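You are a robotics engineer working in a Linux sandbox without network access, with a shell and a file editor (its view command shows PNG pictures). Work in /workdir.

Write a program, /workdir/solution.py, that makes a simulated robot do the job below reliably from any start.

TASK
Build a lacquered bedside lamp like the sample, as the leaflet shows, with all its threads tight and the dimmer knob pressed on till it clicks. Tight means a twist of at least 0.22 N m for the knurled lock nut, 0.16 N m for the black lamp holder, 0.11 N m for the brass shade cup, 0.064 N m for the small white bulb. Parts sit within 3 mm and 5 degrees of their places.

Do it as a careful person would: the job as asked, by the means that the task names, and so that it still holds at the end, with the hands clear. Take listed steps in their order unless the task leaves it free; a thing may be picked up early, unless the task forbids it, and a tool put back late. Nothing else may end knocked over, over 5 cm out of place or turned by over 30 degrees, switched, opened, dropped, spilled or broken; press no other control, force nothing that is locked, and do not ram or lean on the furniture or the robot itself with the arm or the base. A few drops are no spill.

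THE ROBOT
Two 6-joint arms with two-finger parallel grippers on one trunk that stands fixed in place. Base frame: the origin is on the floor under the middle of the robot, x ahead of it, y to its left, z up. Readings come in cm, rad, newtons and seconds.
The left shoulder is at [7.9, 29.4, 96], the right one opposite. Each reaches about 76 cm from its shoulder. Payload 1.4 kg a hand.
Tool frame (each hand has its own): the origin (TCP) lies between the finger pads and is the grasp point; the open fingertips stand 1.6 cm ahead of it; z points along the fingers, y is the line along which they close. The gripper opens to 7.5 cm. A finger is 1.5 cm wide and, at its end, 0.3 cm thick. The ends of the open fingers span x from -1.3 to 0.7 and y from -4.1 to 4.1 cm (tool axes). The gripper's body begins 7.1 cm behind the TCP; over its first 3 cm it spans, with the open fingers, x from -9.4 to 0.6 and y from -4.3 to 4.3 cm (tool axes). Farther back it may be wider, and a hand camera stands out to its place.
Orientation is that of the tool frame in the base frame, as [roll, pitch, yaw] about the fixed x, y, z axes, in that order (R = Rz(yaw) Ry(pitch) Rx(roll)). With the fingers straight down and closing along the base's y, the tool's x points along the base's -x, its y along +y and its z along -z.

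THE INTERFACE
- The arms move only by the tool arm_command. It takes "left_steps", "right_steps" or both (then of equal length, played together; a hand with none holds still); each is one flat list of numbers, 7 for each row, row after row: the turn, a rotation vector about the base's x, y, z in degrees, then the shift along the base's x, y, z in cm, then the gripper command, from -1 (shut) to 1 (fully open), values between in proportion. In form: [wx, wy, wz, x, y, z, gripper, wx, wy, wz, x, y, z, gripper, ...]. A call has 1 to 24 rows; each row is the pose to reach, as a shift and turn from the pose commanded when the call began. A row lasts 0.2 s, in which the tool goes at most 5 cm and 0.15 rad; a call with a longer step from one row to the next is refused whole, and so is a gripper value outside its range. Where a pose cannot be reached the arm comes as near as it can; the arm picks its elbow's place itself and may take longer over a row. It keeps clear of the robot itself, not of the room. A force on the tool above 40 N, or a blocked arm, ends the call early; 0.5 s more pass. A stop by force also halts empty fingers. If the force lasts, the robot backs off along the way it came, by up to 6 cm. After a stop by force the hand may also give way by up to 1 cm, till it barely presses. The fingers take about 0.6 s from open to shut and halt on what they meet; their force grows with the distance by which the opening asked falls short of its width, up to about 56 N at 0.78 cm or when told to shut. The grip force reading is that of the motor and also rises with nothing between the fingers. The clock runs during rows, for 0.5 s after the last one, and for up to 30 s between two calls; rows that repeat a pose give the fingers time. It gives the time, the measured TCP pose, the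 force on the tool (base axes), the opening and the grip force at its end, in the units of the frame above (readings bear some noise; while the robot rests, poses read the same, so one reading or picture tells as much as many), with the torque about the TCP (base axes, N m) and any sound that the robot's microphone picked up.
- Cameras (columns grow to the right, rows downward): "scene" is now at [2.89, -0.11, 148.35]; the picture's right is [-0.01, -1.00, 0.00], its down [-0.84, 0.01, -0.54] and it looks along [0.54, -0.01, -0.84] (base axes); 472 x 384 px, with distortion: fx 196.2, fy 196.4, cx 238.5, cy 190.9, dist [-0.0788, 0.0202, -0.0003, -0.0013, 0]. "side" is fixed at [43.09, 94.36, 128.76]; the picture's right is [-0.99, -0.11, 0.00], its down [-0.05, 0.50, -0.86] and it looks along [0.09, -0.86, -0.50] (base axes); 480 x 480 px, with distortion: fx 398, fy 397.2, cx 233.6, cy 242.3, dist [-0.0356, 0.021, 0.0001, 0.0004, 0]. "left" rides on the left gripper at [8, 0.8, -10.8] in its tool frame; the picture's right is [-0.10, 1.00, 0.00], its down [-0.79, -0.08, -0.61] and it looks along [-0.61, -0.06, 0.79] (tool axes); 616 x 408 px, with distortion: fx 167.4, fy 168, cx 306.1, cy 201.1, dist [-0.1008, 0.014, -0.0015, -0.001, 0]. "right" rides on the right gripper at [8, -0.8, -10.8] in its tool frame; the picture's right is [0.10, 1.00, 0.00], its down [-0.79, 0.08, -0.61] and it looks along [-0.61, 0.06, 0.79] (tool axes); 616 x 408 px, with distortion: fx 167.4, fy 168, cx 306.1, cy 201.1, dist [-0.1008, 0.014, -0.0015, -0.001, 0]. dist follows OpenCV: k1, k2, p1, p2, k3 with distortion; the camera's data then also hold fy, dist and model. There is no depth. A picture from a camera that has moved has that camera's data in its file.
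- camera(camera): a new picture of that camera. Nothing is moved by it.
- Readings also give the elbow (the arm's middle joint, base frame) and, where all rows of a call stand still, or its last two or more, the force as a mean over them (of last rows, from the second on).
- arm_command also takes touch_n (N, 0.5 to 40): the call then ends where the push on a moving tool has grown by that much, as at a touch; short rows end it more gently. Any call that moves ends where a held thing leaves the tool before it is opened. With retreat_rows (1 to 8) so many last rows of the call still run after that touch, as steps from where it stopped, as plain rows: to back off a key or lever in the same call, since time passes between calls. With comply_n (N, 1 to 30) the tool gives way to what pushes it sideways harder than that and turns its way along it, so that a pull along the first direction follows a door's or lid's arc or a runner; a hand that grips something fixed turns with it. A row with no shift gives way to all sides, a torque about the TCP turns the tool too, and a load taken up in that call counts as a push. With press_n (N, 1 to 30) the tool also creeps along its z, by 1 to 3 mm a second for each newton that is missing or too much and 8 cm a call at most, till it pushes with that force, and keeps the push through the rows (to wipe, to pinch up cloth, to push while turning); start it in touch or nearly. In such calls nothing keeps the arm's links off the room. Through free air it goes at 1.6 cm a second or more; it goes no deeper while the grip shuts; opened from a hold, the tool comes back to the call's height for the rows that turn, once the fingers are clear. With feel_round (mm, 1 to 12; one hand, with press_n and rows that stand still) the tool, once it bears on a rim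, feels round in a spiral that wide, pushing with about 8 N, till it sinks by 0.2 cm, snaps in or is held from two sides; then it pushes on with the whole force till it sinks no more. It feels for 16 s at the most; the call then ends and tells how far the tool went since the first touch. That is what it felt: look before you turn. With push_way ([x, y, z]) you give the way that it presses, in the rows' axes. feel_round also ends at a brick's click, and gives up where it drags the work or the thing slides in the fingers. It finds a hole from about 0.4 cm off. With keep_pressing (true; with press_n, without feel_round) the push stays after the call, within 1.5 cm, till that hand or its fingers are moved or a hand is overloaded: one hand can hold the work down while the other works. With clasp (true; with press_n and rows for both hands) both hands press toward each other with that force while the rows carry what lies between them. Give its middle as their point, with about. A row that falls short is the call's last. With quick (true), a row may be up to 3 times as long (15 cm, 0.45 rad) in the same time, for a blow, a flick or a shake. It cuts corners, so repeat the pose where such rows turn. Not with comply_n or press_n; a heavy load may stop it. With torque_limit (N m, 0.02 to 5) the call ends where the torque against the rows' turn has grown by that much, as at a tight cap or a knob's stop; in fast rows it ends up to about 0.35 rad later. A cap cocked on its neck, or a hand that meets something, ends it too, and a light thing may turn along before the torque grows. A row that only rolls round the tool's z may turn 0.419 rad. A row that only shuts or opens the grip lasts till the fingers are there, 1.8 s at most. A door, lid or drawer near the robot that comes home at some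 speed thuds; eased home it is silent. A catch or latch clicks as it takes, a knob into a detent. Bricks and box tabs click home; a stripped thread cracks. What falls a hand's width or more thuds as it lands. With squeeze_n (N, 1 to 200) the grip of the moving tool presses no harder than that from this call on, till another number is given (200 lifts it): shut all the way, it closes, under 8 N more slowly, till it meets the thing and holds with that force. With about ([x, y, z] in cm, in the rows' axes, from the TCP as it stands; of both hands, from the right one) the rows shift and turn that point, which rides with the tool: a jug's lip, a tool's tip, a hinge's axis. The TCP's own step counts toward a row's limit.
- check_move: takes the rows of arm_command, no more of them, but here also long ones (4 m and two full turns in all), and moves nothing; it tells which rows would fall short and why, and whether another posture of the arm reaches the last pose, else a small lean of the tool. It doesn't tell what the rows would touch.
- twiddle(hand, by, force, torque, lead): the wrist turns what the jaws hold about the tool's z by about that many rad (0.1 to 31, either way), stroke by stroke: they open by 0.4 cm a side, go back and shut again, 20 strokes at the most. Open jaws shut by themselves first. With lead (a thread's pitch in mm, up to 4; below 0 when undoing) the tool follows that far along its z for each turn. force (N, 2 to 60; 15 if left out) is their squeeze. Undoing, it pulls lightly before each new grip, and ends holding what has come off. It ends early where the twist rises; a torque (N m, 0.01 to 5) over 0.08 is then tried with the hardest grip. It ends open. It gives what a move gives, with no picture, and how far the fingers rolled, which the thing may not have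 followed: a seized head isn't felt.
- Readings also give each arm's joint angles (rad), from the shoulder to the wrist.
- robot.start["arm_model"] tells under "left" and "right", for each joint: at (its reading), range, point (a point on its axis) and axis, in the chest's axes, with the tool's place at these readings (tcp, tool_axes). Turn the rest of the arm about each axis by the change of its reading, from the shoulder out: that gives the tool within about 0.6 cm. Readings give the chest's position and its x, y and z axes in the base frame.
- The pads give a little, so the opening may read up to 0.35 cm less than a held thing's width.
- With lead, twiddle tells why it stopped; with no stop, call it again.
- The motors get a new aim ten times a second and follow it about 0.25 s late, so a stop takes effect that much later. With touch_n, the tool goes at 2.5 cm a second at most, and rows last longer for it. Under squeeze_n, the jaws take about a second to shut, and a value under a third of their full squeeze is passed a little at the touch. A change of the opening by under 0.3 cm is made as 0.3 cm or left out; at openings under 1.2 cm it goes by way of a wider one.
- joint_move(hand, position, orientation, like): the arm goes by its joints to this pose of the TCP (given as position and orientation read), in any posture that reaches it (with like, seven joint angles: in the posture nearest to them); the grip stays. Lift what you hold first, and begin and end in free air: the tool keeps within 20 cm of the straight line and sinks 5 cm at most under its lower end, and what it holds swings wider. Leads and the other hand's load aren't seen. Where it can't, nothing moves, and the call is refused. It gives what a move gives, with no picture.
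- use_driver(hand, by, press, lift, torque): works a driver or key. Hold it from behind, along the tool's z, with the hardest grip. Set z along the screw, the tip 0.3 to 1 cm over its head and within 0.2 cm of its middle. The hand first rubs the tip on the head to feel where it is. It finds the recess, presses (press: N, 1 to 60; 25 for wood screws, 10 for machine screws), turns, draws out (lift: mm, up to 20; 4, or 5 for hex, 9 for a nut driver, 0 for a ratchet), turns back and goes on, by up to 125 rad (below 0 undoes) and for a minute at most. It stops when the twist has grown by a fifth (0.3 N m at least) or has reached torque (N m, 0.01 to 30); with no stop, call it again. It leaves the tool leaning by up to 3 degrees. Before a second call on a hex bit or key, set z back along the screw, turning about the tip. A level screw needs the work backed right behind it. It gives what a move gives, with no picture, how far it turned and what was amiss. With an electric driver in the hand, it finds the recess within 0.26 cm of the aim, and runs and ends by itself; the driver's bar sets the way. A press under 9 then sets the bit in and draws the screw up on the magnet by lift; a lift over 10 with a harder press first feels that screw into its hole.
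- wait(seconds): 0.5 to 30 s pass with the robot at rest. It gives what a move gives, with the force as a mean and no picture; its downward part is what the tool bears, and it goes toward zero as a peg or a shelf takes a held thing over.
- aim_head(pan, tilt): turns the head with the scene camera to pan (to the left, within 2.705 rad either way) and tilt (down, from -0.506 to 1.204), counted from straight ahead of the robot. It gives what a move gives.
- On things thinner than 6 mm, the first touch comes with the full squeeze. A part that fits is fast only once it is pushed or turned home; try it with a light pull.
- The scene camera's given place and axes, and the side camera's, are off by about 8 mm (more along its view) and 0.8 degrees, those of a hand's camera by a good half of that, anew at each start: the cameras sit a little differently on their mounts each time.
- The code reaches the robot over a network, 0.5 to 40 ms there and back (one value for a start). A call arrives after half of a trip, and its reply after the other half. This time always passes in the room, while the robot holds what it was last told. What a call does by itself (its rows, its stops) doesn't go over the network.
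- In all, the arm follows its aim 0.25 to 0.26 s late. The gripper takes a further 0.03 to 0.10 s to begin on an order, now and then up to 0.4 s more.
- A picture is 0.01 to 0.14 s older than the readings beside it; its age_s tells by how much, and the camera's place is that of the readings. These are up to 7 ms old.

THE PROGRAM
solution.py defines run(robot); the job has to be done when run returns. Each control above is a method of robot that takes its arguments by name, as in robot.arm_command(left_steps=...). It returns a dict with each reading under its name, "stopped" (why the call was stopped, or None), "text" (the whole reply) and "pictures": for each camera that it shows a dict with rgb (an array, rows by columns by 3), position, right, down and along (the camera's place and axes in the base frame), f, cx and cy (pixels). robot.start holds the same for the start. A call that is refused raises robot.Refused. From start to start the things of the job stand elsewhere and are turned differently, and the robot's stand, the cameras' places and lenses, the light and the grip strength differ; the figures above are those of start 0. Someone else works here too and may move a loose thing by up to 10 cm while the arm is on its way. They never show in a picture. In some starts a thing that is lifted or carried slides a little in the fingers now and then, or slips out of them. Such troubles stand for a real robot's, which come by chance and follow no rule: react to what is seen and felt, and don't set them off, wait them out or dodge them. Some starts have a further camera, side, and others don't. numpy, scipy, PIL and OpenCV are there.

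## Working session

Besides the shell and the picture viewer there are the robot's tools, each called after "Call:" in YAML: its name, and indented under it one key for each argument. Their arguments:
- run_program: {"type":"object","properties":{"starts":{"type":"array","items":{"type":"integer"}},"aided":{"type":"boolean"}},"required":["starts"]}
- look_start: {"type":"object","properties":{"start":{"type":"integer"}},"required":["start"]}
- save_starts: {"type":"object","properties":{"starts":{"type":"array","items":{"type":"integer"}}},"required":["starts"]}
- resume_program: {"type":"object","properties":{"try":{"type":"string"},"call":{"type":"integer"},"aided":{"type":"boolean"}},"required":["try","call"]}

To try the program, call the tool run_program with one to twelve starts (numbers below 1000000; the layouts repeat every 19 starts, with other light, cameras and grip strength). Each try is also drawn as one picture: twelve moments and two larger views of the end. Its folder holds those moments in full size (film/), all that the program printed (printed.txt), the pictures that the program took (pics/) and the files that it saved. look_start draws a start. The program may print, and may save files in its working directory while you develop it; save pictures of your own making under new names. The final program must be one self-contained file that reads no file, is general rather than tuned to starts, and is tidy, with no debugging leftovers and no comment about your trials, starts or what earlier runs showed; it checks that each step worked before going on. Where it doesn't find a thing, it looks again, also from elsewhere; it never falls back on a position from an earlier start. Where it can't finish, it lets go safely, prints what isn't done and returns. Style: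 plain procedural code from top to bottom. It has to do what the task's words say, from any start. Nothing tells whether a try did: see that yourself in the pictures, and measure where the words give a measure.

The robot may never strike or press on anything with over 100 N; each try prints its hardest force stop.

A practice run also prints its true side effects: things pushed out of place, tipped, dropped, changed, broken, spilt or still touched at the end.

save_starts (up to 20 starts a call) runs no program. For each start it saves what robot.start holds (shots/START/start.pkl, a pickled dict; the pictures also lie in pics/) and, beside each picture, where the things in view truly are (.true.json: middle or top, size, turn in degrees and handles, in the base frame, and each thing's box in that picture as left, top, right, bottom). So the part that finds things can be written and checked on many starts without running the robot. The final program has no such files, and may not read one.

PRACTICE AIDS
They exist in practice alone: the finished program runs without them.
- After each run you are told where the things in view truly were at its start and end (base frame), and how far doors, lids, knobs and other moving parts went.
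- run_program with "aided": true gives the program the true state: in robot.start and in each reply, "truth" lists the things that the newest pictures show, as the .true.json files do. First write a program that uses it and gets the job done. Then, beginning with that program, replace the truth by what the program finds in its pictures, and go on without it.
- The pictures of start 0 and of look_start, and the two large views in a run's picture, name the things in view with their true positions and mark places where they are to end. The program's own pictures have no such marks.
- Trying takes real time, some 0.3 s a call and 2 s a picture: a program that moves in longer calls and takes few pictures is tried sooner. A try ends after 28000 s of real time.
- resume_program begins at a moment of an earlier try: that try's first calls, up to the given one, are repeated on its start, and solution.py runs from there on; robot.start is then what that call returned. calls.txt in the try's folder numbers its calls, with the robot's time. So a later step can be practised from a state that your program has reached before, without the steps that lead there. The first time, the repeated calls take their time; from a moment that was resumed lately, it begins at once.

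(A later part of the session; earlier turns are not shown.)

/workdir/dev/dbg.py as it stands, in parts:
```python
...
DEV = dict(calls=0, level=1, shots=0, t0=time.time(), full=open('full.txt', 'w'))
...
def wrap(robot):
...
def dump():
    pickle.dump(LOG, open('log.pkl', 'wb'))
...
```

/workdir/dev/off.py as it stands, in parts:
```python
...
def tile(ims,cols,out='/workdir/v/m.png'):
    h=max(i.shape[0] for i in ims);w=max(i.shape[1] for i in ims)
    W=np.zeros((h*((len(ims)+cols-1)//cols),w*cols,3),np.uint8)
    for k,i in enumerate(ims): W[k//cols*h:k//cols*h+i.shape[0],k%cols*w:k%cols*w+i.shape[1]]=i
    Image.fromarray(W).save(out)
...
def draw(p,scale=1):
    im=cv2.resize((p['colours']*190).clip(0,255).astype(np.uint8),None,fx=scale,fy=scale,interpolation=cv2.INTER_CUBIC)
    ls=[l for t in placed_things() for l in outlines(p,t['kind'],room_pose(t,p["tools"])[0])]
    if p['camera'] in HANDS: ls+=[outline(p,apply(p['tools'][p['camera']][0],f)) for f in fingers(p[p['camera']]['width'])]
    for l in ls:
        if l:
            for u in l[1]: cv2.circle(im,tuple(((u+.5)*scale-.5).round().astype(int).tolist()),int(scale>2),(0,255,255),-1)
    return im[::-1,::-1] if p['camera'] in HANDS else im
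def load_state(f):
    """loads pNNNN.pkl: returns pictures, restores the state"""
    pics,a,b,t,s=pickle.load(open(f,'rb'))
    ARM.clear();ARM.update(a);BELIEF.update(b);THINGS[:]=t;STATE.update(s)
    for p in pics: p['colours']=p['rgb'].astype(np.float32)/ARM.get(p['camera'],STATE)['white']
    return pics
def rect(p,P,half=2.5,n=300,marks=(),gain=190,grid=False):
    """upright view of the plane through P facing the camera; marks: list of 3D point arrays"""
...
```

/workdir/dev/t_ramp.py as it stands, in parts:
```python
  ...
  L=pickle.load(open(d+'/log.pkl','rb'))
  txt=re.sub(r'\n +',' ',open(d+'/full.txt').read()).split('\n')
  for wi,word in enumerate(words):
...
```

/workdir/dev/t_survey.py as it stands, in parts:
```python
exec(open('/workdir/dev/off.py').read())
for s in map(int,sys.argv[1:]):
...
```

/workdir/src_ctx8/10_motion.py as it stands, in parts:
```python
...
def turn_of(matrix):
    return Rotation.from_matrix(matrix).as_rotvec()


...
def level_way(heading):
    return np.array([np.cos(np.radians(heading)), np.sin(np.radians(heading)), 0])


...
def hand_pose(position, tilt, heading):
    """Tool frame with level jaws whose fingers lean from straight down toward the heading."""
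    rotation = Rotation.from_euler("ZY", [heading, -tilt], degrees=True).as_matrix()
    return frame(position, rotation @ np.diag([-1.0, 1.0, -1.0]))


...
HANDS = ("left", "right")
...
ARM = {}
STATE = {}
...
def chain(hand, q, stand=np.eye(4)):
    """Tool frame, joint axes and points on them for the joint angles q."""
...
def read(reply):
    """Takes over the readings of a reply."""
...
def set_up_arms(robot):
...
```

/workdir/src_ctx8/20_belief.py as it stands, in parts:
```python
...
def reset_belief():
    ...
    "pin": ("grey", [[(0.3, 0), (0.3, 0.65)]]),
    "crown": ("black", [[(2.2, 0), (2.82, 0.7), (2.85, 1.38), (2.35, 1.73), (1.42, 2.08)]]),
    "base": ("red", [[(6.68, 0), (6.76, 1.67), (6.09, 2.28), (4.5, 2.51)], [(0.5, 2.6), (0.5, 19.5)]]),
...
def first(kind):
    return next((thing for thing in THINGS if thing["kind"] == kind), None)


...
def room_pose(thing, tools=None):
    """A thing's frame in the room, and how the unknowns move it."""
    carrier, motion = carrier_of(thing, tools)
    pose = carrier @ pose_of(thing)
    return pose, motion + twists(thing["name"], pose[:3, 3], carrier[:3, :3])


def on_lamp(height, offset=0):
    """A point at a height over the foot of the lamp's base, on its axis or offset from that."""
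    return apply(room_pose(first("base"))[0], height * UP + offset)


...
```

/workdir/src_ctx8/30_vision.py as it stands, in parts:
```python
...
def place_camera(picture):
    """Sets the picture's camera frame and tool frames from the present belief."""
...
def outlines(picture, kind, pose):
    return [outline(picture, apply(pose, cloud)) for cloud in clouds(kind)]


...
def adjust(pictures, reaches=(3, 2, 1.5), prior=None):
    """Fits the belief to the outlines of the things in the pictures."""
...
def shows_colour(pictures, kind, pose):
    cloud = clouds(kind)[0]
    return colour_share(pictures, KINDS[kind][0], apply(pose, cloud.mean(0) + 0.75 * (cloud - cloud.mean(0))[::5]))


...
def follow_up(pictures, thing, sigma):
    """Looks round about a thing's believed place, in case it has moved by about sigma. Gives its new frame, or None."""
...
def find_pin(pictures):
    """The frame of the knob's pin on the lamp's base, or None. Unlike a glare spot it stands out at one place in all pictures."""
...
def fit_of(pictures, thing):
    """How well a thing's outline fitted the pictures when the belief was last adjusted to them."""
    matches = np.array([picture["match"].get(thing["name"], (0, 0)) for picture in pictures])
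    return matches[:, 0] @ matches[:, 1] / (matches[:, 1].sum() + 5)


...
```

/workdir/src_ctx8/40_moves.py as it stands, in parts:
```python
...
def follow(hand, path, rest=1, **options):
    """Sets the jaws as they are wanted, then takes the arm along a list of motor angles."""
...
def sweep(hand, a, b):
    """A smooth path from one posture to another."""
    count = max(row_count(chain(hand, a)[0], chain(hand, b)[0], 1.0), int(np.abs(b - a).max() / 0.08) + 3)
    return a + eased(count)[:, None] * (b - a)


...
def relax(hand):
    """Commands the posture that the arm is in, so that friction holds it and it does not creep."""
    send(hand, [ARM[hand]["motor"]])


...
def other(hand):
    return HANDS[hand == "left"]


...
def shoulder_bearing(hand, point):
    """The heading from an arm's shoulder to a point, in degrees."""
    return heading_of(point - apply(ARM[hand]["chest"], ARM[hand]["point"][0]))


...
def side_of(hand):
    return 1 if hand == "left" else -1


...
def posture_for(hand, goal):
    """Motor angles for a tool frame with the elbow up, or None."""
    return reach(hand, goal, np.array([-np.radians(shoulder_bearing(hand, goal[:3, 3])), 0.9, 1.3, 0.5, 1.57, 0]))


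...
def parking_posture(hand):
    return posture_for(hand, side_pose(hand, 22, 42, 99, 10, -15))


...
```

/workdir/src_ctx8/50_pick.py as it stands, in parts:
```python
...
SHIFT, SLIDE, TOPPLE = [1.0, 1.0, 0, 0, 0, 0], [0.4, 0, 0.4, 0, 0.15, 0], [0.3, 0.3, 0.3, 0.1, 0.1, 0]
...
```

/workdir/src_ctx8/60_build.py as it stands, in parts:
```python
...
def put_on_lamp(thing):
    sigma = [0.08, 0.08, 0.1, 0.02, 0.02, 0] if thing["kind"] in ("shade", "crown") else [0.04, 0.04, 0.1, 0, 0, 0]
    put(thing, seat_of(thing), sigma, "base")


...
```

View /workdir/v/m.png

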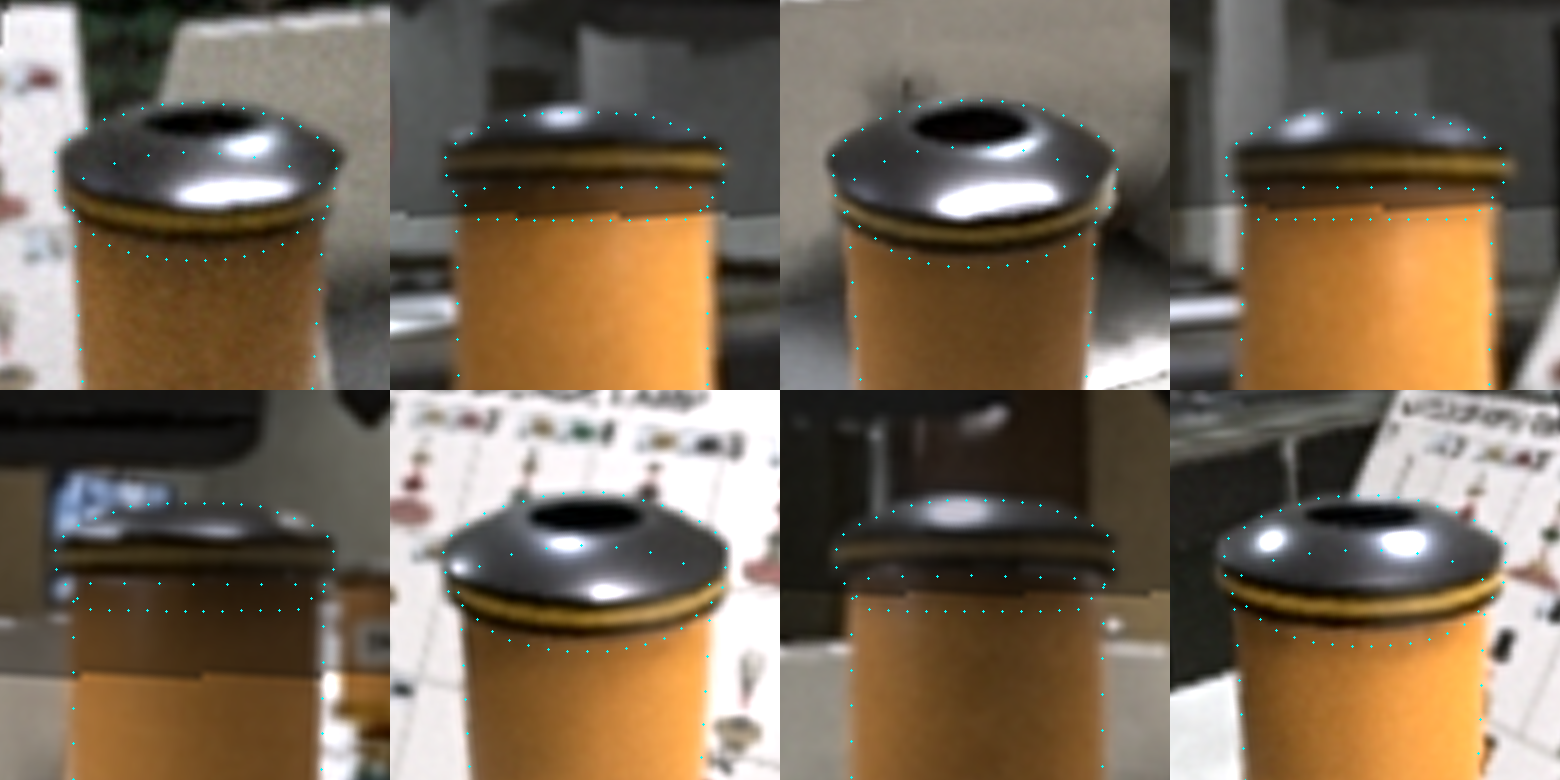

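```bash
cd /workdir && python3 - <<'EOF'
import re
p='src/20_belief.py'; s=open(p).read()
s=s.replace('''"crown": ("black", [[(2.2, 0), (2.82, 0.7), (2.85, 1.38), (2.35, 1.73), (1.42, 2.08)]]),''','''"crown": ("black", [[(2.78, 0.7), (2.85, 1.38), (2.35, 1.73), (1.42, 2.08)], [(2.2, 0), (2.2, 0.7)]]),''')
open(p,'w').write(s)
EOF
cat > dev/t_crown.py <<'EOF'
exec(open('/workdir/dev/off.py').read())
import re
ims=[]
for s in (13,14,15,16,17,18,5):
    d=f'/workdir/runs/024_start{s}'
    ls=[l for l in open(d+'/full.txt') if 'placed crown' in l]
    for l in ls[:3]:
        c=int(l.split()[0])
        fs=sorted(glob.glob(d+'/p*.pkl')); f=[x for x in fs if int(x[-8:-4])<=c][-1]
        pics=load_state(f)
        t=first('crown'); put_on_lamp(t)
        adjust(pics)
        print(s,c,end=' ')
        r=follow_up(pics,t,TOPPLE)
        print('     ',fit_of(pics,t),[round(shows_colour([p],'crown',room_pose(t)[0]),2) for p in pics], l[l.find("[{"):][:100])
EOF
python3 dev/t_crown.py; ls v | head -50; ls start0/pics
```

```text
13 1136     follow crown 15 0.3343444332500513 0.31995988182970503 [-0.107 -0.093  0.99  -0.095 -0.038 -0.145]
      0.4556899642567403 [0.0, np.float64(0.74)] [{'centre': [53.7, 3.9, 102.5], 'yaw': -130.0, 'tilt': 0, 'foot_top_z': [101.5, 103.6]}]

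13 1408     follow crown 15 0.2815365140535705 0.26557799049956315 [-0.039  0.02   0.999 -0.173  0.106 -0.019]
      0.4027559726955755 [np.float64(0.86), 0.0] [{'centre': [54.0, 3.9, 102.5], 'yaw': -116.0, 'tilt': 0, 'foot_top_z': [101.5, 103.6]}]

13 1444     follow crown 15 0.12017691440543843 0.09484622600249155 [ 0.032 -0.265  0.964 -0.185  0.266  0.103]
      0.16394171604679933 [0.0, np.float64(0.22)] [{'centre': [54.0, 3.9, 102.5], 'yaw': -116.0, 'tilt': 0, 'foot_top_z': [101.5, 103.6]}]

14 1468     follow crown 15 0.2614194199191922 0.2971215570112545 [-0.149 -0.073  0.986  0.369  0.001 -0.365]
      0.3532637542992337 [np.float64(0.77), 0.0] [{'centre': [45.6, 13.6, 102.5], 'yaw': 156.0, 'tilt': 0, 'foot_top_z': [101.5, 103.6]}]

14 1745     follow crown 15 0.2599834198714252 0.2955885568941986 [-0.04   0.01   0.999 -0.11   0.002  0.   ]
      0.3531853034899576 [np.float64(0.68), 0.0] [{'centre': [45.7, 13.6, 102.5], 'yaw': 157.0, 'tilt': 0, 'foot_top_z': [101.5, 103.6]}]

14 1778     follow crown 15 0.296079817038531 0.33985060402020734 [ 0.04  -0.034  0.999  0.018  0.036  0.049]
      0.4556038590562073 [0.0, np.float64(0.44)] [{'centre': [45.7, 13.6, 102.5], 'yaw': 157.0, 'tilt': 0, 'foot_top_z': [101.5, 103.6]}]

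15 1086     follow crown 15 0.2627184447600905 0.30565275006227766 [ 0.009  0.006  1.    -0.399  0.211  0.133]
      0.3357597907189773 [np.float64(0.81), 0.0] [{'centre': [51.6, 10.6, 102.5], 'yaw': -144.0, 'tilt': 0, 'foot_top_z': [101.5, 103.6]}]

15 1122     follow crown 15 0.32925129422694704 0.3079882643349397 [ 0.11  -0.079  0.991  0.338 -0.066 -0.022]
      0.6105545888746093 [0.0, np.float64(0.36)] [{'centre': [51.6, 10.6, 102.5], 'yaw': -144.0, 'tilt': 0, 'foot_top_z': [101.5, 103.6]}]

16 1162     follow crown 15 0.3995987835135783 0.5020816849768718 [-0.019 -0.022  1.    -0.151 -0.143  0.066]
  MOVED crown 15 0.3995987835135783 0.5020816849768718 [-0.151 -0.143  0.066] [-0.021 -0.023  1.   ]
      0.5300448496775353 [0.0, np.float64(0.85)] [{'centre': [48.9, 0.9, 102.5], 'yaw': 117.0, 'tilt': 0, 'foot_top_z': [101.5, 103.6]}]

16 1452     follow crown 15 0.24204710859583245 0.3483843643043508 [-0.085  0.06   0.995  0.433 -0.12  -0.241]
  MOVED crown 15 0.24204710859583245 0.3483843643043508 [ 0.434 -0.119 -0.24 ] [-0.089  0.055  0.995]
      0.38392094975729024 [np.float64(0.81), 0.0] [{'centre': [48.7, 1.0, 102.5], 'yaw': 109.0, 'tilt': 0, 'foot_top_z': [101.5, 103.6]}]

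17 1084     follow crown 15 0.3144905576292395 0.45268712318197135 [-0.025 -0.017  1.    -0.382 -0.212  0.103]
  MOVED crown 15 0.3144905576292395 0.45268712318197135 [-0.382 -0.212  0.103] [-0.022 -0.017  1.   ]
      0.4570726544046379 [0.0, np.float64(0.87)] [{'centre': [49.3, -8.4, 102.5], 'yaw': 99.0, 'tilt': 0, 'foot_top_z': [101.5, 103.6]}]

17 1366     follow crown 15 0.31179870627799994 0.30458952652827814 [ 0.025 -0.119  0.993 -0.13   0.173  0.086]
      0.4163796303029423 [np.float64(0.81), 0.0] [{'centre': [49.4, -8.5, 102.5], 'yaw': 81.0, 'tilt': 0, 'foot_top_z': [101.5, 103.6]}]

18 1094     follow crown 15 0.21951217218244232 0.28063092211014284 [-0.008  0.045  0.999 -0.145 -0.263 -0.062]
      0.34729293183036214 [0.0, np.float64(0.69)] [{'centre': [50.0, 10.9, 102.5], 'yaw': 77.0, 'tilt': 0, 'foot_top_z': [101.5, 103.6]}]

18 1239     follow crown 15 0.30241491344447996 0.25864337237682433 [ 0.016  0.016  1.    -0.004 -0.007 -0.043]
      0.4761572572694019 [0.0, np.float64(0.37)] [{'centre': [50.2, 11.0, 102.5], 'yaw': 79.0, 'tilt': 0, 'foot_top_z': [101.5, 103.6]}]

18 1275     follow crown 15 0.2868083069886861 0.2445050403757878 [-0.059 -0.025  0.998  0.173  0.001 -0.12 ]
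      0.5703280277800095 [0.0, np.float64(0.29)] [{'centre': [50.2, 11.0, 102.5], 'yaw': 79.0, 'tilt': 0, 'foot_top_z': [101.5, 103.6]}]

5 1171     follow crown 15 0.405253893221851 0.4850292023822284 [-0.028 -0.015  1.    -0.352 -0.245  0.123]
      0.5232544597096899 [0.0, np.float64(0.92)] [{'centre': [54.5, -4.6, 102.5], 'yaw': 64.0, 'tilt': 0, 'foot_top_z': [101.5, 103.6]}]

5 1209     follow crown 15 0.0 0.0 [ 0. -0.  1.  0.  0.  0.]
      0.0 [0.0, 0.0] [{'centre': [54.5, -4.6, 102.5], 'yaw': 64.0, 'tilt': 0, 'foot_top_z': [101.5, 103.6]}]

5 1249     follow crown 15 0.0 0.0 [-0. -0.  1.  0.  0.  0.]
      0.0 [0.0, 0.0] [{'centre': [54.5, -4.6, 102.5], 'yaw': 64.0, 'tilt': 0, 'foot_top_z': [101.5, 103.6]}]

all0.png
all12.png
all16.png
all4.png
all8.png
left.png
m.png
right.png
scene.png
side.png
t.png
000_left.json
000_left.png
000_right.json
000_right.png
000_scene.json
000_scene.png
000_side.json
000_side.png
```

```bash
cd /workdir && cat > dev/t_mask.py <<'EOF'
exec(open('/workdir/dev/off.py').read())
pics=load_state(sys.argv[1]); ims=[]
for p in pics:
    place_camera(p)
    im=draw(p,1).copy(); f=p['free'][::-1,::-1] if p['camera'] in HANDS else p['free']
    e=cv2.Canny(f*255,50,150)>0; im[e]=(255,0,0)
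    ims.append(im)
tile(ims,2)
EOF
python3 dev/t_mask.py runs/024_start17/p1083.pkl 2>/dev/null || python3 dev/t_mask.py runs/024_start17/p1084.pkl
```

```text
(no output)
```

View /workdir/v/m.png

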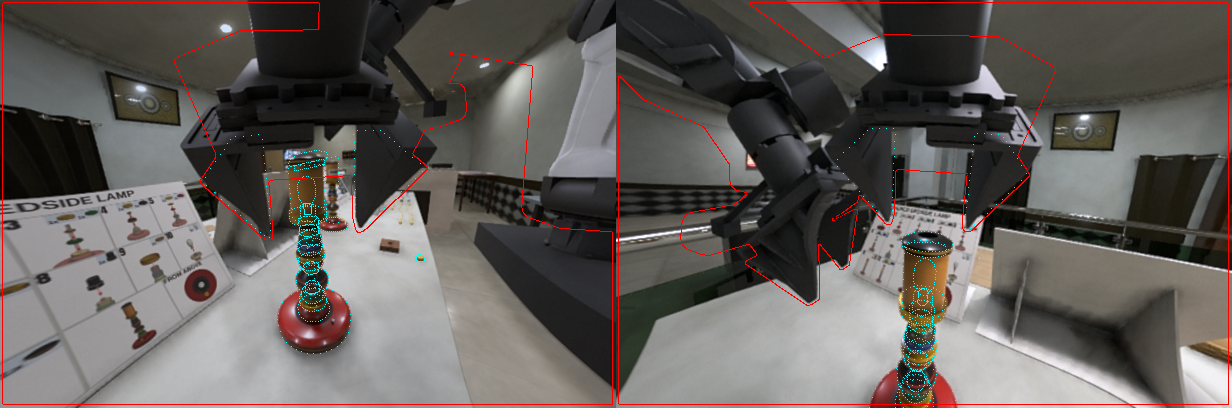

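```bash
cd /workdir && cat > dev/t_leaf.py <<'EOF'
exec(open('/workdir/dev/off.py').read())
import os
best=[]
for s in (17,18,16,5):
  d=f'/workdir/runs/024_start{s}'
  f=sorted(glob.glob(d+'/p*.pkl'))[0]
  pics=load_state(f)
  ims=[(p['rgb'][::-1,::-1] if p['camera'] in HANDS else p['rgb']) for p in pics]
  tile([cv2.resize(i,(410,272)) for i in ims],4,f'/workdir/v/l{s}.png')
EOF
python3 dev/t_leaf.py
```

```text
(no output)
```

View /workdir/v/l17.png

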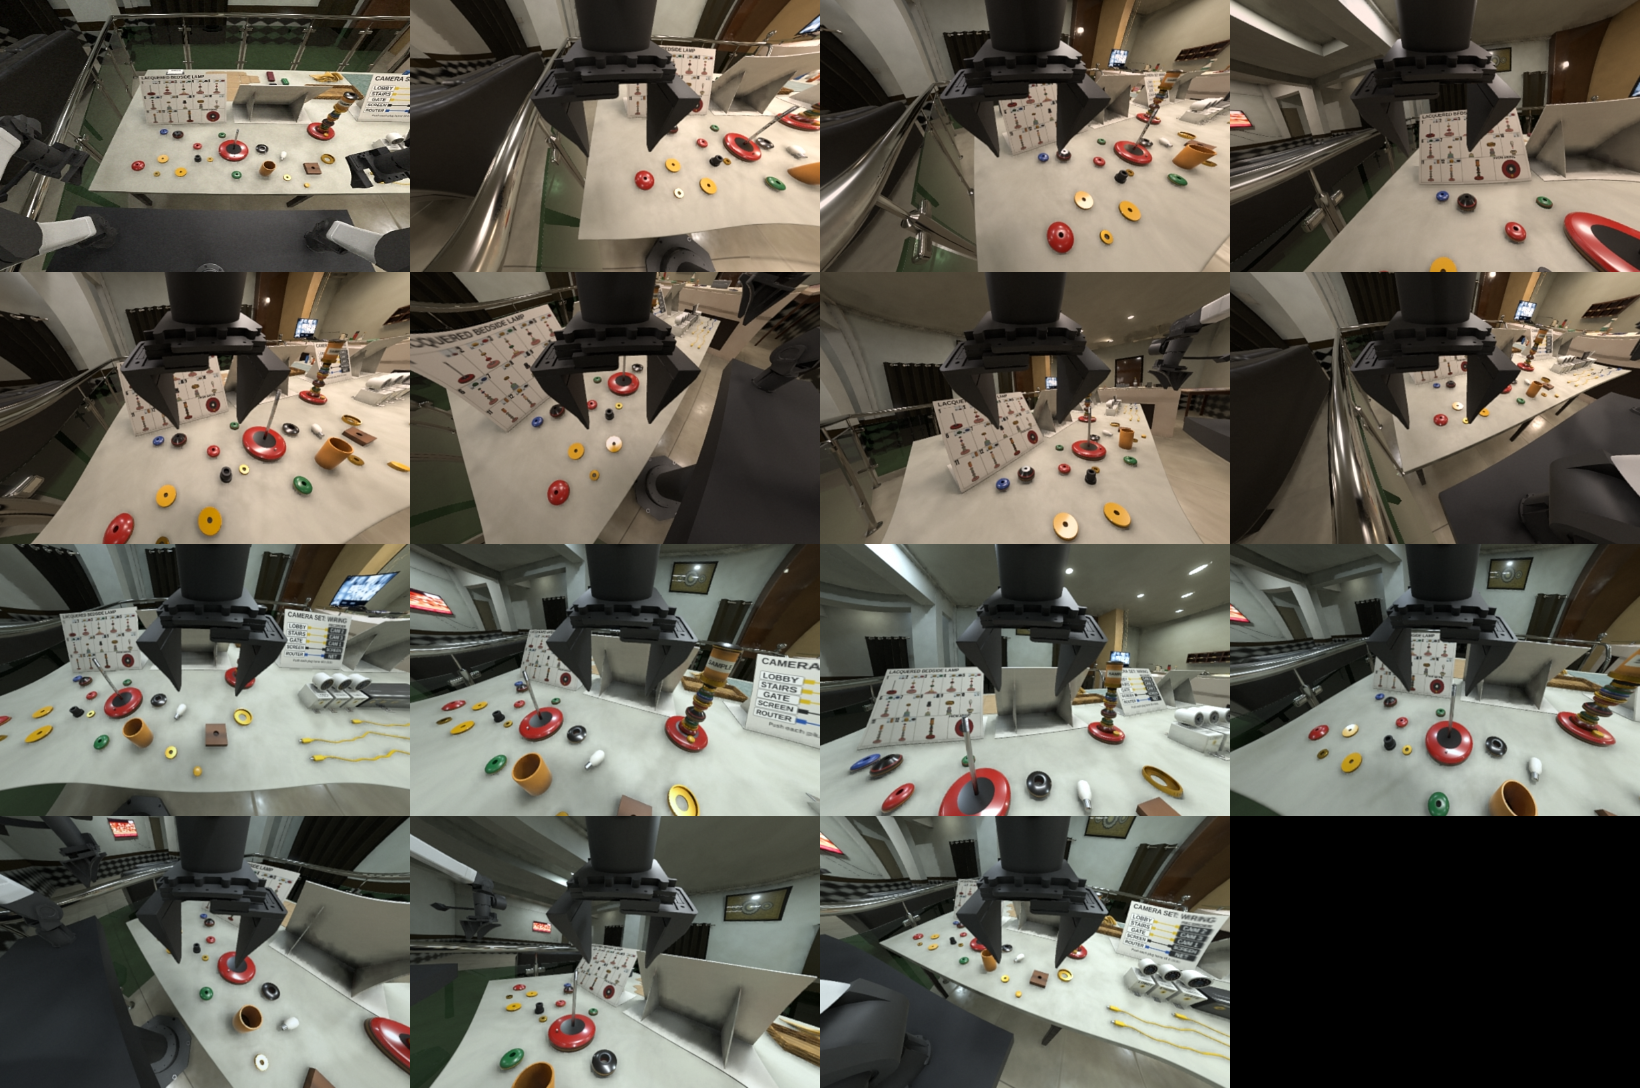

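```bash
cd /workdir && cat > dev/t_leaf.py <<'EOF'
exec(open('/workdir/dev/off.py').read())
ims=[]
for s,f in ((17,sorted(glob.glob('/workdir/runs/024_start17/p*.pkl'))[0]),):
  pics=load_state(f)
  for k in (3,):
    p=pics[k]; place_camera(p)
    ims.append(rect(p,np.array([68,22,84.]),17,1000))
f=sorted(glob.glob('/workdir/runs/024_start17/p108*.pkl'))
pics=load_state(f[0]); print(f)
p=pics[0]; place_camera(p)
ims.append(rect(p,np.array([68,14,84.]),15,1000))
tile(ims,2)
EOF
python3 dev/t_leaf.py
```

```text
['/workdir/runs/024_start17/p1084.pkl']
```

View /workdir/v/m.png

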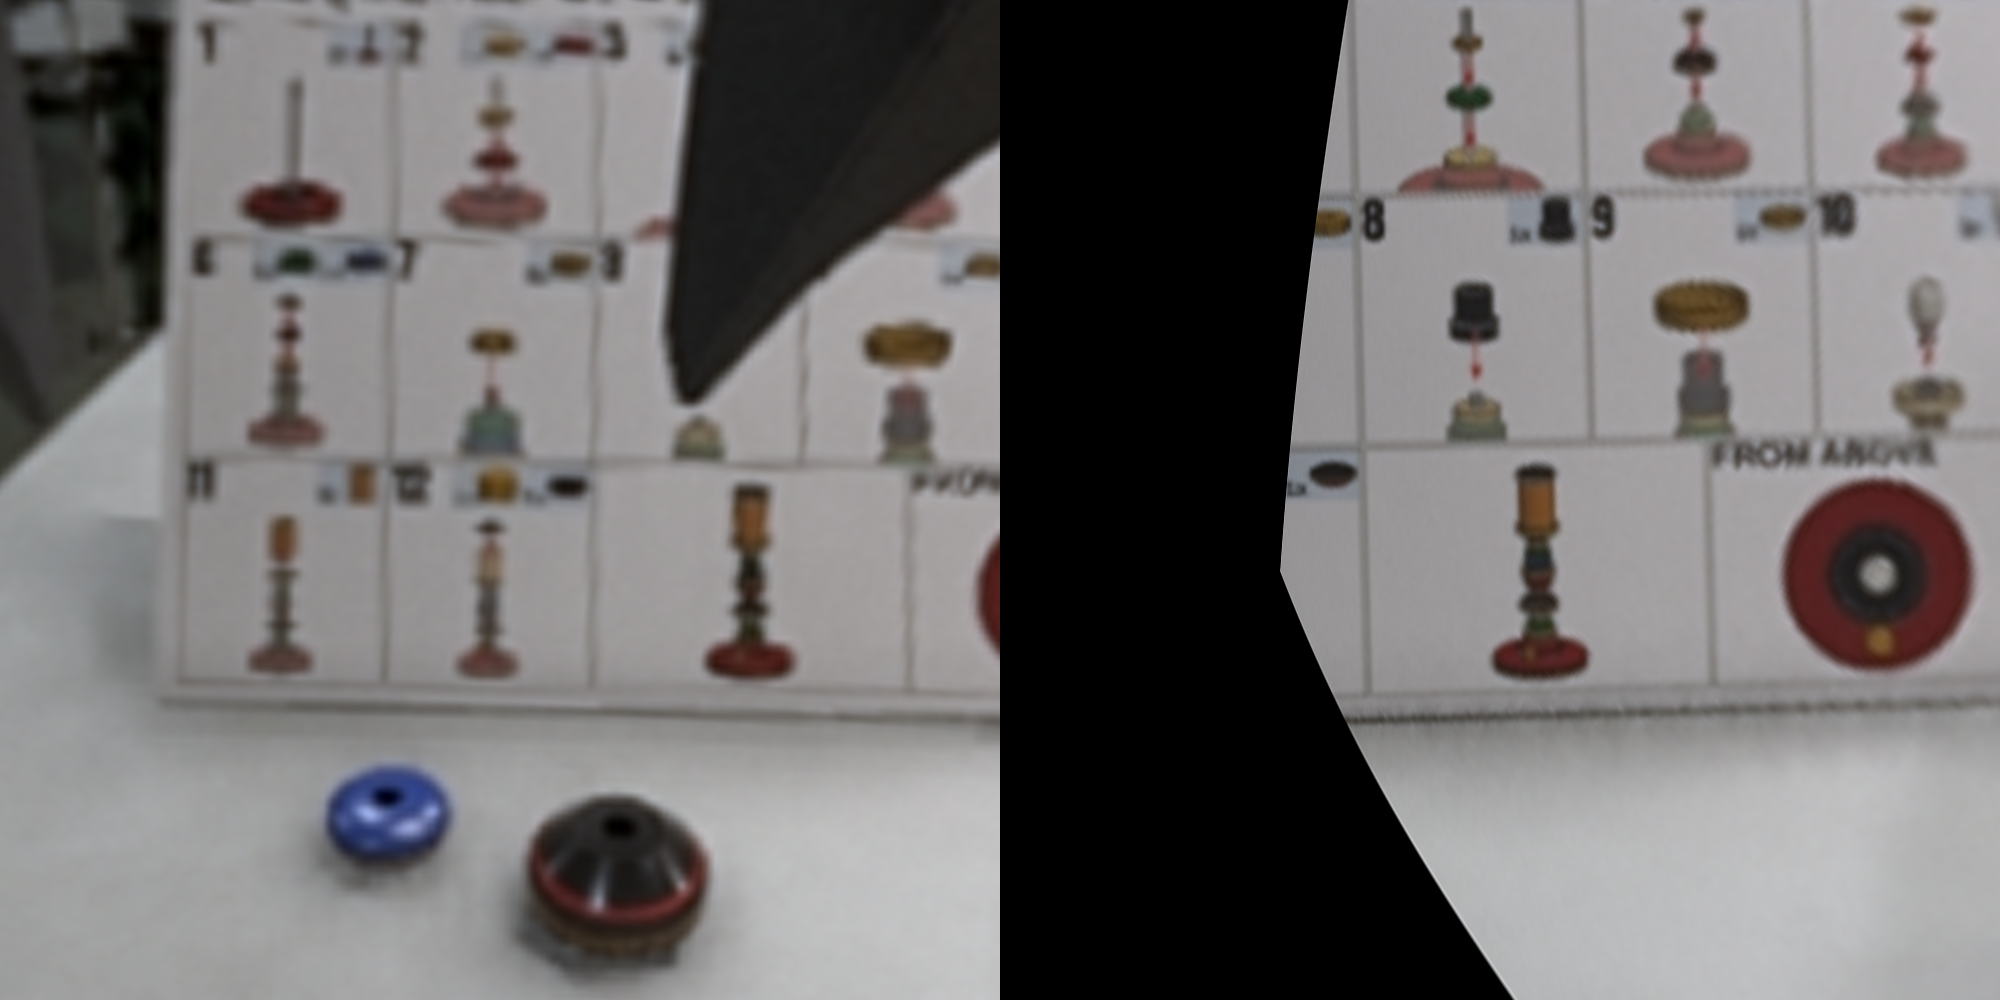

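```bash
cd /workdir && for s in 13 14 15 16 17 5; do echo "== $s"; grep -n "  pin \|knob" runs/024_start$s/full.txt | grep -v follow | head -8 | cut -c1-200; done
cat > dev/t_pin.py <<'EOF'
exec(open('/workdir/dev/off.py').read())
ims=[]
for s in (13,14,15,16,17,5):
    d=f'/workdir/runs/024_start{s}'
    ls=[l for l in open(d+'/full.txt') if l.split()[1]=='pin']
    c=int(ls[0].split()[0])
    pics=load_state(d+f'/p{c:04d}.pkl')
    pose=find_pin(pics)
    row=[]
    for p in pics:
        place_camera(p)
        P=on_lamp(2.5,np.array([-2.,0,0]))
        m=[l[0][::4] for l in outlines(p,'pin',room_pose(first('base'))[0]@pose)] if pose is not None else []
        row.append(rect(p,P,7,260,m,gain=230))
    ims+=row+[np.zeros((260,260,3),np.uint8)]*(4-len(row))
tile(ims,8)
EOF
python3 dev/t_pin.py
```

```text
== 13
1000:1528   pin 0.2 [-3.44  3.21  2.5 ]
1001:1528   pick knob 16 left 50 -0.0 3.7 0.3 [48.74 -9.49 74.  ] [-0. -0.  1.]
1037:1570 == checkpoint knob 16 call 1570 t 2499.4 real 5068
== 14
1067:1783   pin 0.3 [-4.7   0.21  2.5 ]
1068:1783   pick knob 16 right 50 -48.0 3.7 1.2 [ 24.55 -10.41  74.  ] [0. 0. 1.]
1071:1785 TROUBLE knob 16 2929.3 the right arm fell short of its place
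1079:1827   pin 0.1 [-4.67 -0.53  2.5 ]
1080:1827 TROUBLE knob 16 3015.3 the knob's pin is not to be seen
1085:1867   pin 0.13 [-4.39  1.68  2.5 ]
1086:1867 TROUBLE knob 16 3097.9 the knob's pin is not to be seen
1092:1903   pin 0.02 [-3.9  -2.63  2.5 ]
== 15
737:1132   pin 0.13 [-2.7   3.85  2.5 ]
738:1132 TROUBLE knob 16 1894.2 the knob's pin is not to be seen
741:1173   pin 0.13 [-2.7   3.85  2.5 ]
742:1173 TROUBLE knob 16 1968.6 the knob's pin is not to be seen
746:1216   pin 0.19 [-2.7   3.85  2.5 ]
747:1216 TROUBLE knob 16 2048.7 no hand can take the knob
752:1259   pin 0.21 [-2.7   3.85  2.5 ]
753:1259 TROUBLE knob 16 2132.4 no hand can take the knob
== 16
1043:1462   pin 0.18 [-3.32  3.32  2.5 ]
1044:1462   pick knob 16 right 50 -0.0 3.7 0.0 [ 64.88 -21.31  74.  ] [ 0. -0.  1.]
1062:1483 TROUBLE knob 16 2369.2 the left arm finds no clear way
1063:1486   setting knob 16 right lean 50.22 (array([ 45., -15.,  74.]), 50.22, 21.02) 0.1
1072:1532   pin 0.26 [-3.35  3.29  2.5 ]
1073:1532   pick knob 16 right 50 -0.0 3.7 0.21 [ 45.03 -14.9   74.  ] [-0. -0.  1.]
1087:1547 TROUBLE knob 16 2495.3 the left arm finds no clear way
1088:1550   setting knob 16 right lean 49.48 (array([ 45., -21.,  74.]), 49.48, 12.97) 0.1
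== 17
946:1376   pin 0.14 [-4.42  1.61  2.5 ]
947:1376 TROUBLE knob 16 2183.1 the knob's pin is not to be seen
952:1417   pin 0.18 [-4.46  1.49  2.5 ]
953:1417   pick knob 16 right 50 48.0 3.7 0.75 [ 30.06 -37.97  74.  ] [-0.  0.  1.]
995:1465 == checkpoint knob 16 call 1465 t 2331.7 real 5021
== 5
896:1373   pin 0.19 [-4.07  2.35  2.5 ]
897:1373   pick knob 16 right 50 -12.0 3.7 0.3 [ 54.52 -35.2   74.  ] [-0. -0.  1.]
912:1389 TROUBLE knob 16 2279.1 the left arm fell short of its place
914:1390 TROUBLE knob 16 2279.9 the right arm fell short of its place
916:1392 TROUBLE knob 16 2281.8 the right arm fell short of its place
918:1394 TROUBLE knob 16 2283.7 the right arm fell short of its place
920:1396 TROUBLE knob 16 2285.7 the right arm fell short of its place
922:1398 TROUBLE knob 16 2287.6 the right arm fell short of its place
  pin 0.19556817 [-3.437  3.205  2.5  ]
  pin 0.31468737 [-4.696  0.205  2.5  ]
  pin 0.1336001 [-2.696  3.85   2.5  ]
  pin 0.17485783 [-3.323  3.323  2.5  ]
  pin 0.13647805 [-4.417  1.607  2.5  ]
  pin 0.18639629 [-4.07  2.35  2.5 ]
```

View /workdir/v/m.png

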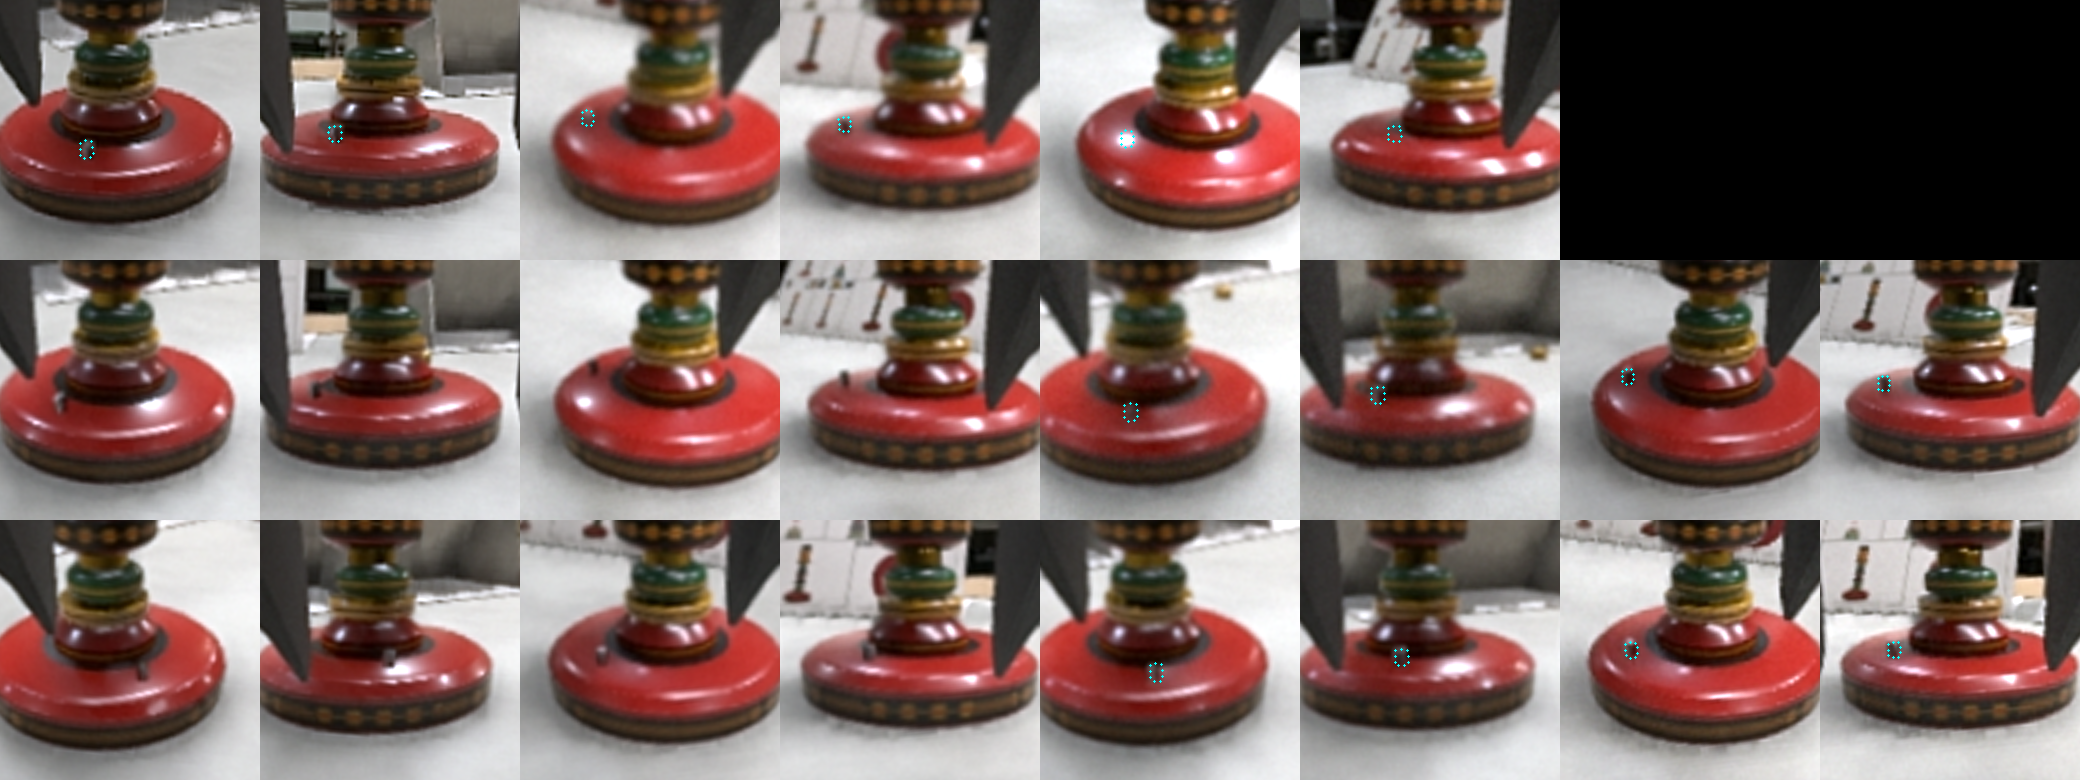

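```bash
cd /workdir && grep -h "meet" runs/024_start*/full.txt | cut -c1-420 | awk '!s[$0]++' | head -14; grep -l "check_move" runs/*/calls.txt dev/*.py | head; grep -h "check_move" -A3 runs/00*/printed.txt | head -20
```

```text
345    >> 345 arm_command ["right hand out of reach, approached as far as the arm can: row 18 (row 18: the arm would meet the robot's body; short by 0.4 cm and 0.0 rad)"]
347    >> 347 arm_command ["right hand out of reach, approached as far as the arm can: row 2 (row 2: the arm would meet the robot's body; short by 0.7 cm and 0.0 rad)"]
380    >> 380 arm_command ["right hand out of reach, approached as far as the arm can: row 13 (row 13: the arm would meet the robot's body; short by 0.4 cm and 0.0 rad)"]
384    >> 384 arm_command ["right hand out of reach, approached as far as the arm can: row 3 (row 3: the arm would meet the robot's body; short by 1.0 cm and 0.0 rad)"]
417    >> 417 arm_command ["right hand out of reach, approached as far as the arm can: row 13 (row 13: the arm would meet the robot's body; short by 0.5 cm and 0.0 rad)"]
420    >> 420 arm_command ["right hand out of reach, approached as far as the arm can: row 3 (row 3: the arm would meet the robot's body; short by 0.6 cm and 0.0 rad)"]
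450    >> 450 arm_command ["right hand out of reach, approached as far as the arm can: row 12 (row 12: the arm would meet the robot's body; short by 0.4 cm and 0.0 rad)"]
453    >> 453 arm_command ["right hand out of reach, approached as far as the arm can: row 3 (row 3: the arm would meet the robot's body; short by 1.0 cm and 0.0 rad)"]
483    >> 483 arm_command ["right hand out of reach, approached as far as the arm can: row 13 (row 13: the arm would meet the robot's body; short by 0.7 cm and 0.017 rad)"]
486    >> 486 arm_command ["right hand out of reach, approached as far as the arm can: row 3 (row 3: the arm would meet the robot's body; short by 1.0 cm and 0.017 rad)"]
518    >> 518 arm_command ["right hand out of reach, approached as far as the arm can: row 15 (row 15: the arm would meet the robot's body; short by 0.4 cm and 0.0 rad)"]
522    >> 522 arm_command ["right hand out of reach, approached as far as the arm can: row 3 (row 3: the arm would meet the robot's body; short by 0.7 cm and 0.0 rad)"]
554    >> 554 arm_command ["right hand out of reach, approached as far as the arm can: row 13 (row 13: the arm would meet the robot's body; short by 0.7 cm and 0.017 rad)"]
557    >> 557 arm_command ["right hand out of reach, approached as far as the arm can: row 3 (row 3: the arm would meet the robot's body; short by 0.6 cm and 0.017 rad)"]
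```

```bash
cd /workdir && ls dev; for f in $(grep -l "check_move" runs/*/calls.txt | head -3); do d=$(dirname $f); echo $d; head -c 1500 $d/printed.txt; done
```

```text
ba.py
ba004.pkl
base.py
build.py
camlib.py
closeups.py
crop.py
dbg.py
errm.py
grip.py
kin.py
lags.py
m1.py
m2.py
m3.py
m4.py
m5.py
mkstates.py
mont.py
names.py
off.py
p004.pkl
plot.py
pnp0.py
show.sh
st0.pkl
st1.pkl
st10.pkl
st11.pkl
st12.pkl
st2.pkl
st3.pkl
st4.pkl
st5.pkl
st6.pkl
st7.pkl
st8.pkl
st9.pkl
t_crown.py
t_drops.py
t_eng.py
t_fallen.py
t_leaf.py
t_mask.py
t_pin.py
t_plan.py
t_ramp.py
t_survey.py
t_tight.py
t_yaw.py
turns.py
```

```bash
cd /workdir && sed -n 897,920p runs/024_start5/full.txt | cut -c1-330; echo; sed -n 1044,1066p runs/024_start16/full.txt | cut -c1-250; grep -h "meet" runs/024_start*/full.txt | grep -o "would meet the [a-z' ]*" | sort | uniq -c;  grep -h "  watch" runs/024_start*/full.txt | awk '{print $3,$4,int($5)}' | sort | uniq -c
```

```text
1373   pick knob 16 right 50 -12.0 3.7 0.3 [ 54.52 -35.2   74.  ] [-0. -0.  1.]
1373     via [ 44.48 -11.04  82.28]
1375     follow knob 16 0.53 0.53 [-0.   -0.    1.   -0.01  0.    0.  ]
1375   hover (0.75, 36) 0.53 0.0 [-0.06 -0.05] 1.0
1377     follow knob 16 0.46 0.45 [ 0.   -0.    1.    0.08 -0.03 -0.  ]
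1377   low (0.6, 36) [-0.04 -0.07]
1377     settle [ 0.29 -0.26  0.03] [ -8.5   16.44 -10.66 -26.12   8.58  11.92]
1378     settle [-0.01  0.03 -0.15] [ -2.22  24.47   0.17 -29.02   9.79   0.28]
1378     settle [-0.28  0.04 -0.85] [ -2.22  24.47   0.17 -29.02   9.79   0.28]
1379     settle [ 0.03  0.07 -0.03] [-0.28 21.54 -0.94  3.98  0.68  0.36]
1381   gripped 1.89 37.3 [1.17 0.   1.73] [-0.77  0.   -0.64]
1383   lifted (0.51, 24) 1.89 [ 0.02  0.01  0.02  0.    0.   -0.  ]
1383     via [ 43.33 -12.3   82.43]
1386     via [ 33.37  22.11 106.97]
1388    >> 1388 arm_command ['left hand out of reach, approached as far as the arm can: row 9 (row 9: the arm would meet the other arm; short by 0.9 cm and 0.0 rad)']
1389 TROUBLE knob 16 2279.1 the left arm fell short of its place
1390    >> 1390 arm_command ['right hand out of reach, approached as far as the arm can: row 1 (row 1: the arm would meet the other arm; short by 0.7 cm and 0.0 rad)']
1390 TROUBLE knob 16 2279.9 the right arm fell short of its place
1392    >> 1392 arm_command ['right hand out of reach, approached as far as the arm can: row 2 (row 2: the arm would meet the other arm; short by 1.8 cm and 0.017 rad)']
1392 TROUBLE knob 16 2281.8 the right arm fell short of its place
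1394    >> 1394 arm_command ['right hand out of reach, approached as far as the arm can: row 2 (row 2: the arm would meet the other arm; short by 1.6 cm and 0.017 rad)']
1394 TROUBLE knob 16 2283.7 the right arm fell short of its place
1396    >> 1396 arm_command ['right hand out of reach, approached as far as the arm can: row 2 (row 2: the arm would meet the other arm; short by 1.8 cm and 0.017 rad)']
1396 TROUBLE knob 16 2285.7 the right arm fell short of its place

1462   pick knob 16 right 50 -0.0 3.7 0.0 [ 64.88 -21.31  74.  ] [ 0. -0.  1.]
1462     via [ 49.41 -24.6   97.33]
1465     follow knob 16 0.45 0.46 [-0.    0.    1.   -0.09 -0.02 -0.  ]
1465   hover (0.56, 36) 0.42 0.0 [-0.02 -0.01] 1.0
1467     follow knob 16 0.45 0.46 [ 0.   -0.    1.   -0.07 -0.02  0.  ]
1467   low (0.62, 36) [-0.01 -0.02]
1467     settle [ 0.38 -0.2  -0.33] [ -7.7   25.66 -18.81 -22.63   5.78 -11.14]
1468     settle [-0.26 -0.12 -0.64] [ -1.42  26.92   1.63 -15.91  13.81  -1.14]
1469     settle [-0.16 -0.13 -0.27] [-0.38 25.62 -0.87  2.65  2.94 -0.91]
1470     settle [ 0.23 -0.1   0.04] [ 0.31  1.2   0.1  24.83  2.28  0.77]
1471     settle [0.22 0.   0.03] [-0.98 -0.06  2.41 18.75 10.18 -0.62]
1472     settle [ 0.28 -0.01  0.08] [-0.73  0.25 -3.22 21.15  3.04  0.72]
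1473     settle [ 0.   -0.07 -0.16] [ -1.65  -0.     0.71 -16.71  -2.61  -0.57]
1473     settle [-0.21 -0.11 -0.86] [ -1.65  -0.     0.71 -16.71  -2.61  -0.57]
1474     settle [ 0.1  -0.07  0.02] [ 0.84 21.55 -2.26  2.62  1.15  0.1 ]
1476   gripped 1.89 35.8 [1.09 0.   1.75] [-0.77  0.   -0.64]
1478   lifted (0.36, 22) 1.89 [-0.05  0.01 -0.04 -0.   -0.    0.  ]
1478     via [ 47.91  10.02 143.69]
1483 TROUBLE knob 16 2369.2 the left arm finds no clear way
1486   setting knob 16 right lean 50.22 (array([ 45., -15.,  74.]), 50.22, 21.02) 0.1
1486     via [32.12  2.11 88.06]
1489     settle [ 0.38 -0.1   0.05] [ -9.66  21.11 -12.31 -26.23 -13.11  -9.77]
1490     settle [ 0.05 -0.05 -0.23] [ -2.42   2.44   1.13 -20.36  12.39   0.12]
     13 would meet the other arm
     20 would meet the robot's body
     58 10 15 1
      1 10 15 11
      3 10 15 14
      5 10 15 17
     18 10 15 2
      1 10 15 3
      1 10 15 6
      6 10 15 8
    126 12 15 2
    151 12 15 3
      1 18 0 3
```

```bash
cd /workdir && cat dev/build.py; cat > dev/m6.py <<'EOF'
def run(robot):
    raw = robot
    robot = wrap(robot); DEV['level'] = 1
    set_up_arms(robot); reset_belief(); STATE['calibrated'] = False
    rng = np.random.default_rng(int(abs(robot.start['left_position'][0]) * 1000))
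    out = []
    def query(hand, poses, tag):
        origin = chain(hand, ARM[hand]['command'])[0]; steps = []
        for pose in poses:
            steps += [*np.degrees(turn_of(pose[:3, :3] @ origin[:3, :3].T)), *(pose[:3, 3] - origin[:3, 3]), 1.0]
        try:
            r = raw.check_move(**{hand + '_steps': [float(x) for x in steps]})
            out.append((tag, hand, np.array(poses), r['text'], {h: ARM[h]['motor'].copy() for h in HANDS}))
            if len(out) < 4: print(list(r.keys()), r['text'])
        except raw.Refused as e: print('refused', e)
    for hand in HANDS:
        follow(hand, sweep(hand, ARM[hand]['motor'], parking_posture(hand)))
    t0 = time.time()
    while time.time() - t0 < 150:
        hand = HANDS[rng.integers(2)]; y = rng.uniform(-15, 50) * side_of(hand); z = rng.choice([75, 75, 79, 85, 92]); tilt = rng.uniform(-20, 60)
        heading = shoulder_bearing(hand, np.array([28, y, 0])) + rng.uniform(-80, 80)
        query(hand, [hand_pose([38, y, 95], tilt, heading)] + [hand_pose([x, y, z], tilt, heading) for x in np.arange(38, 15.5, -1)], 'body')
    pickle.dump((ARM, out), open('q.pkl', 'wb'))
    for k in range(5):
        fixed = HANDS[rng.integers(2)]; hand = other(fixed)
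        p = np.array([rng.uniform(40, 50), rng.uniform(-5, 5), 104])
        goal = posture_for(fixed, hand_pose(p, rng.uniform(40, 68), shoulder_bearing(fixed, p) + rng.uniform(-45, 45)))
        if goal is None: continue
        follow(fixed, sweep(fixed, ARM[fixed]['motor'], goal)); relax(fixed)
        t0 = time.time()
        while time.time() - t0 < 30:
            heading = shoulder_bearing(hand, p) + rng.uniform(-45, 30) * side_of(hand); tilt = rng.uniform(10, 55)
            aim = p + rng.uniform(-5, 5, 3); far = aim - 20 * level_way(heading) + [0, 8 * side_of(hand), 0]
            query(hand, [hand_pose(x, tilt, heading) for x in np.linspace(far, aim, 24)], 'arm')
        follow(fixed, sweep(fixed, ARM[fixed]['motor'], parking_posture(fixed)))
    pickle.dump((ARM, out), open('q.pkl', 'wb')); print(len(out))
EOF
python3 dev/build.py dev/m6.py
```

```text
"""python3 dev/build.py [main.py] : dev build with that main; without: the final build"""
import sys, glob, re
src=''.join(open(f).read() for f in sorted(glob.glob('/workdir/src/*.py')))
if len(sys.argv)>1:
    src+=open('/workdir/dev/dbg.py').read()+'\n'+open(sys.argv[1]).read()
else:
    src=''.join(l for l in src.splitlines(True) if not l.rstrip().endswith('#D'))
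compile(src,'solution.py','exec')
open('/workdir/solution.py','w').write(src)
```

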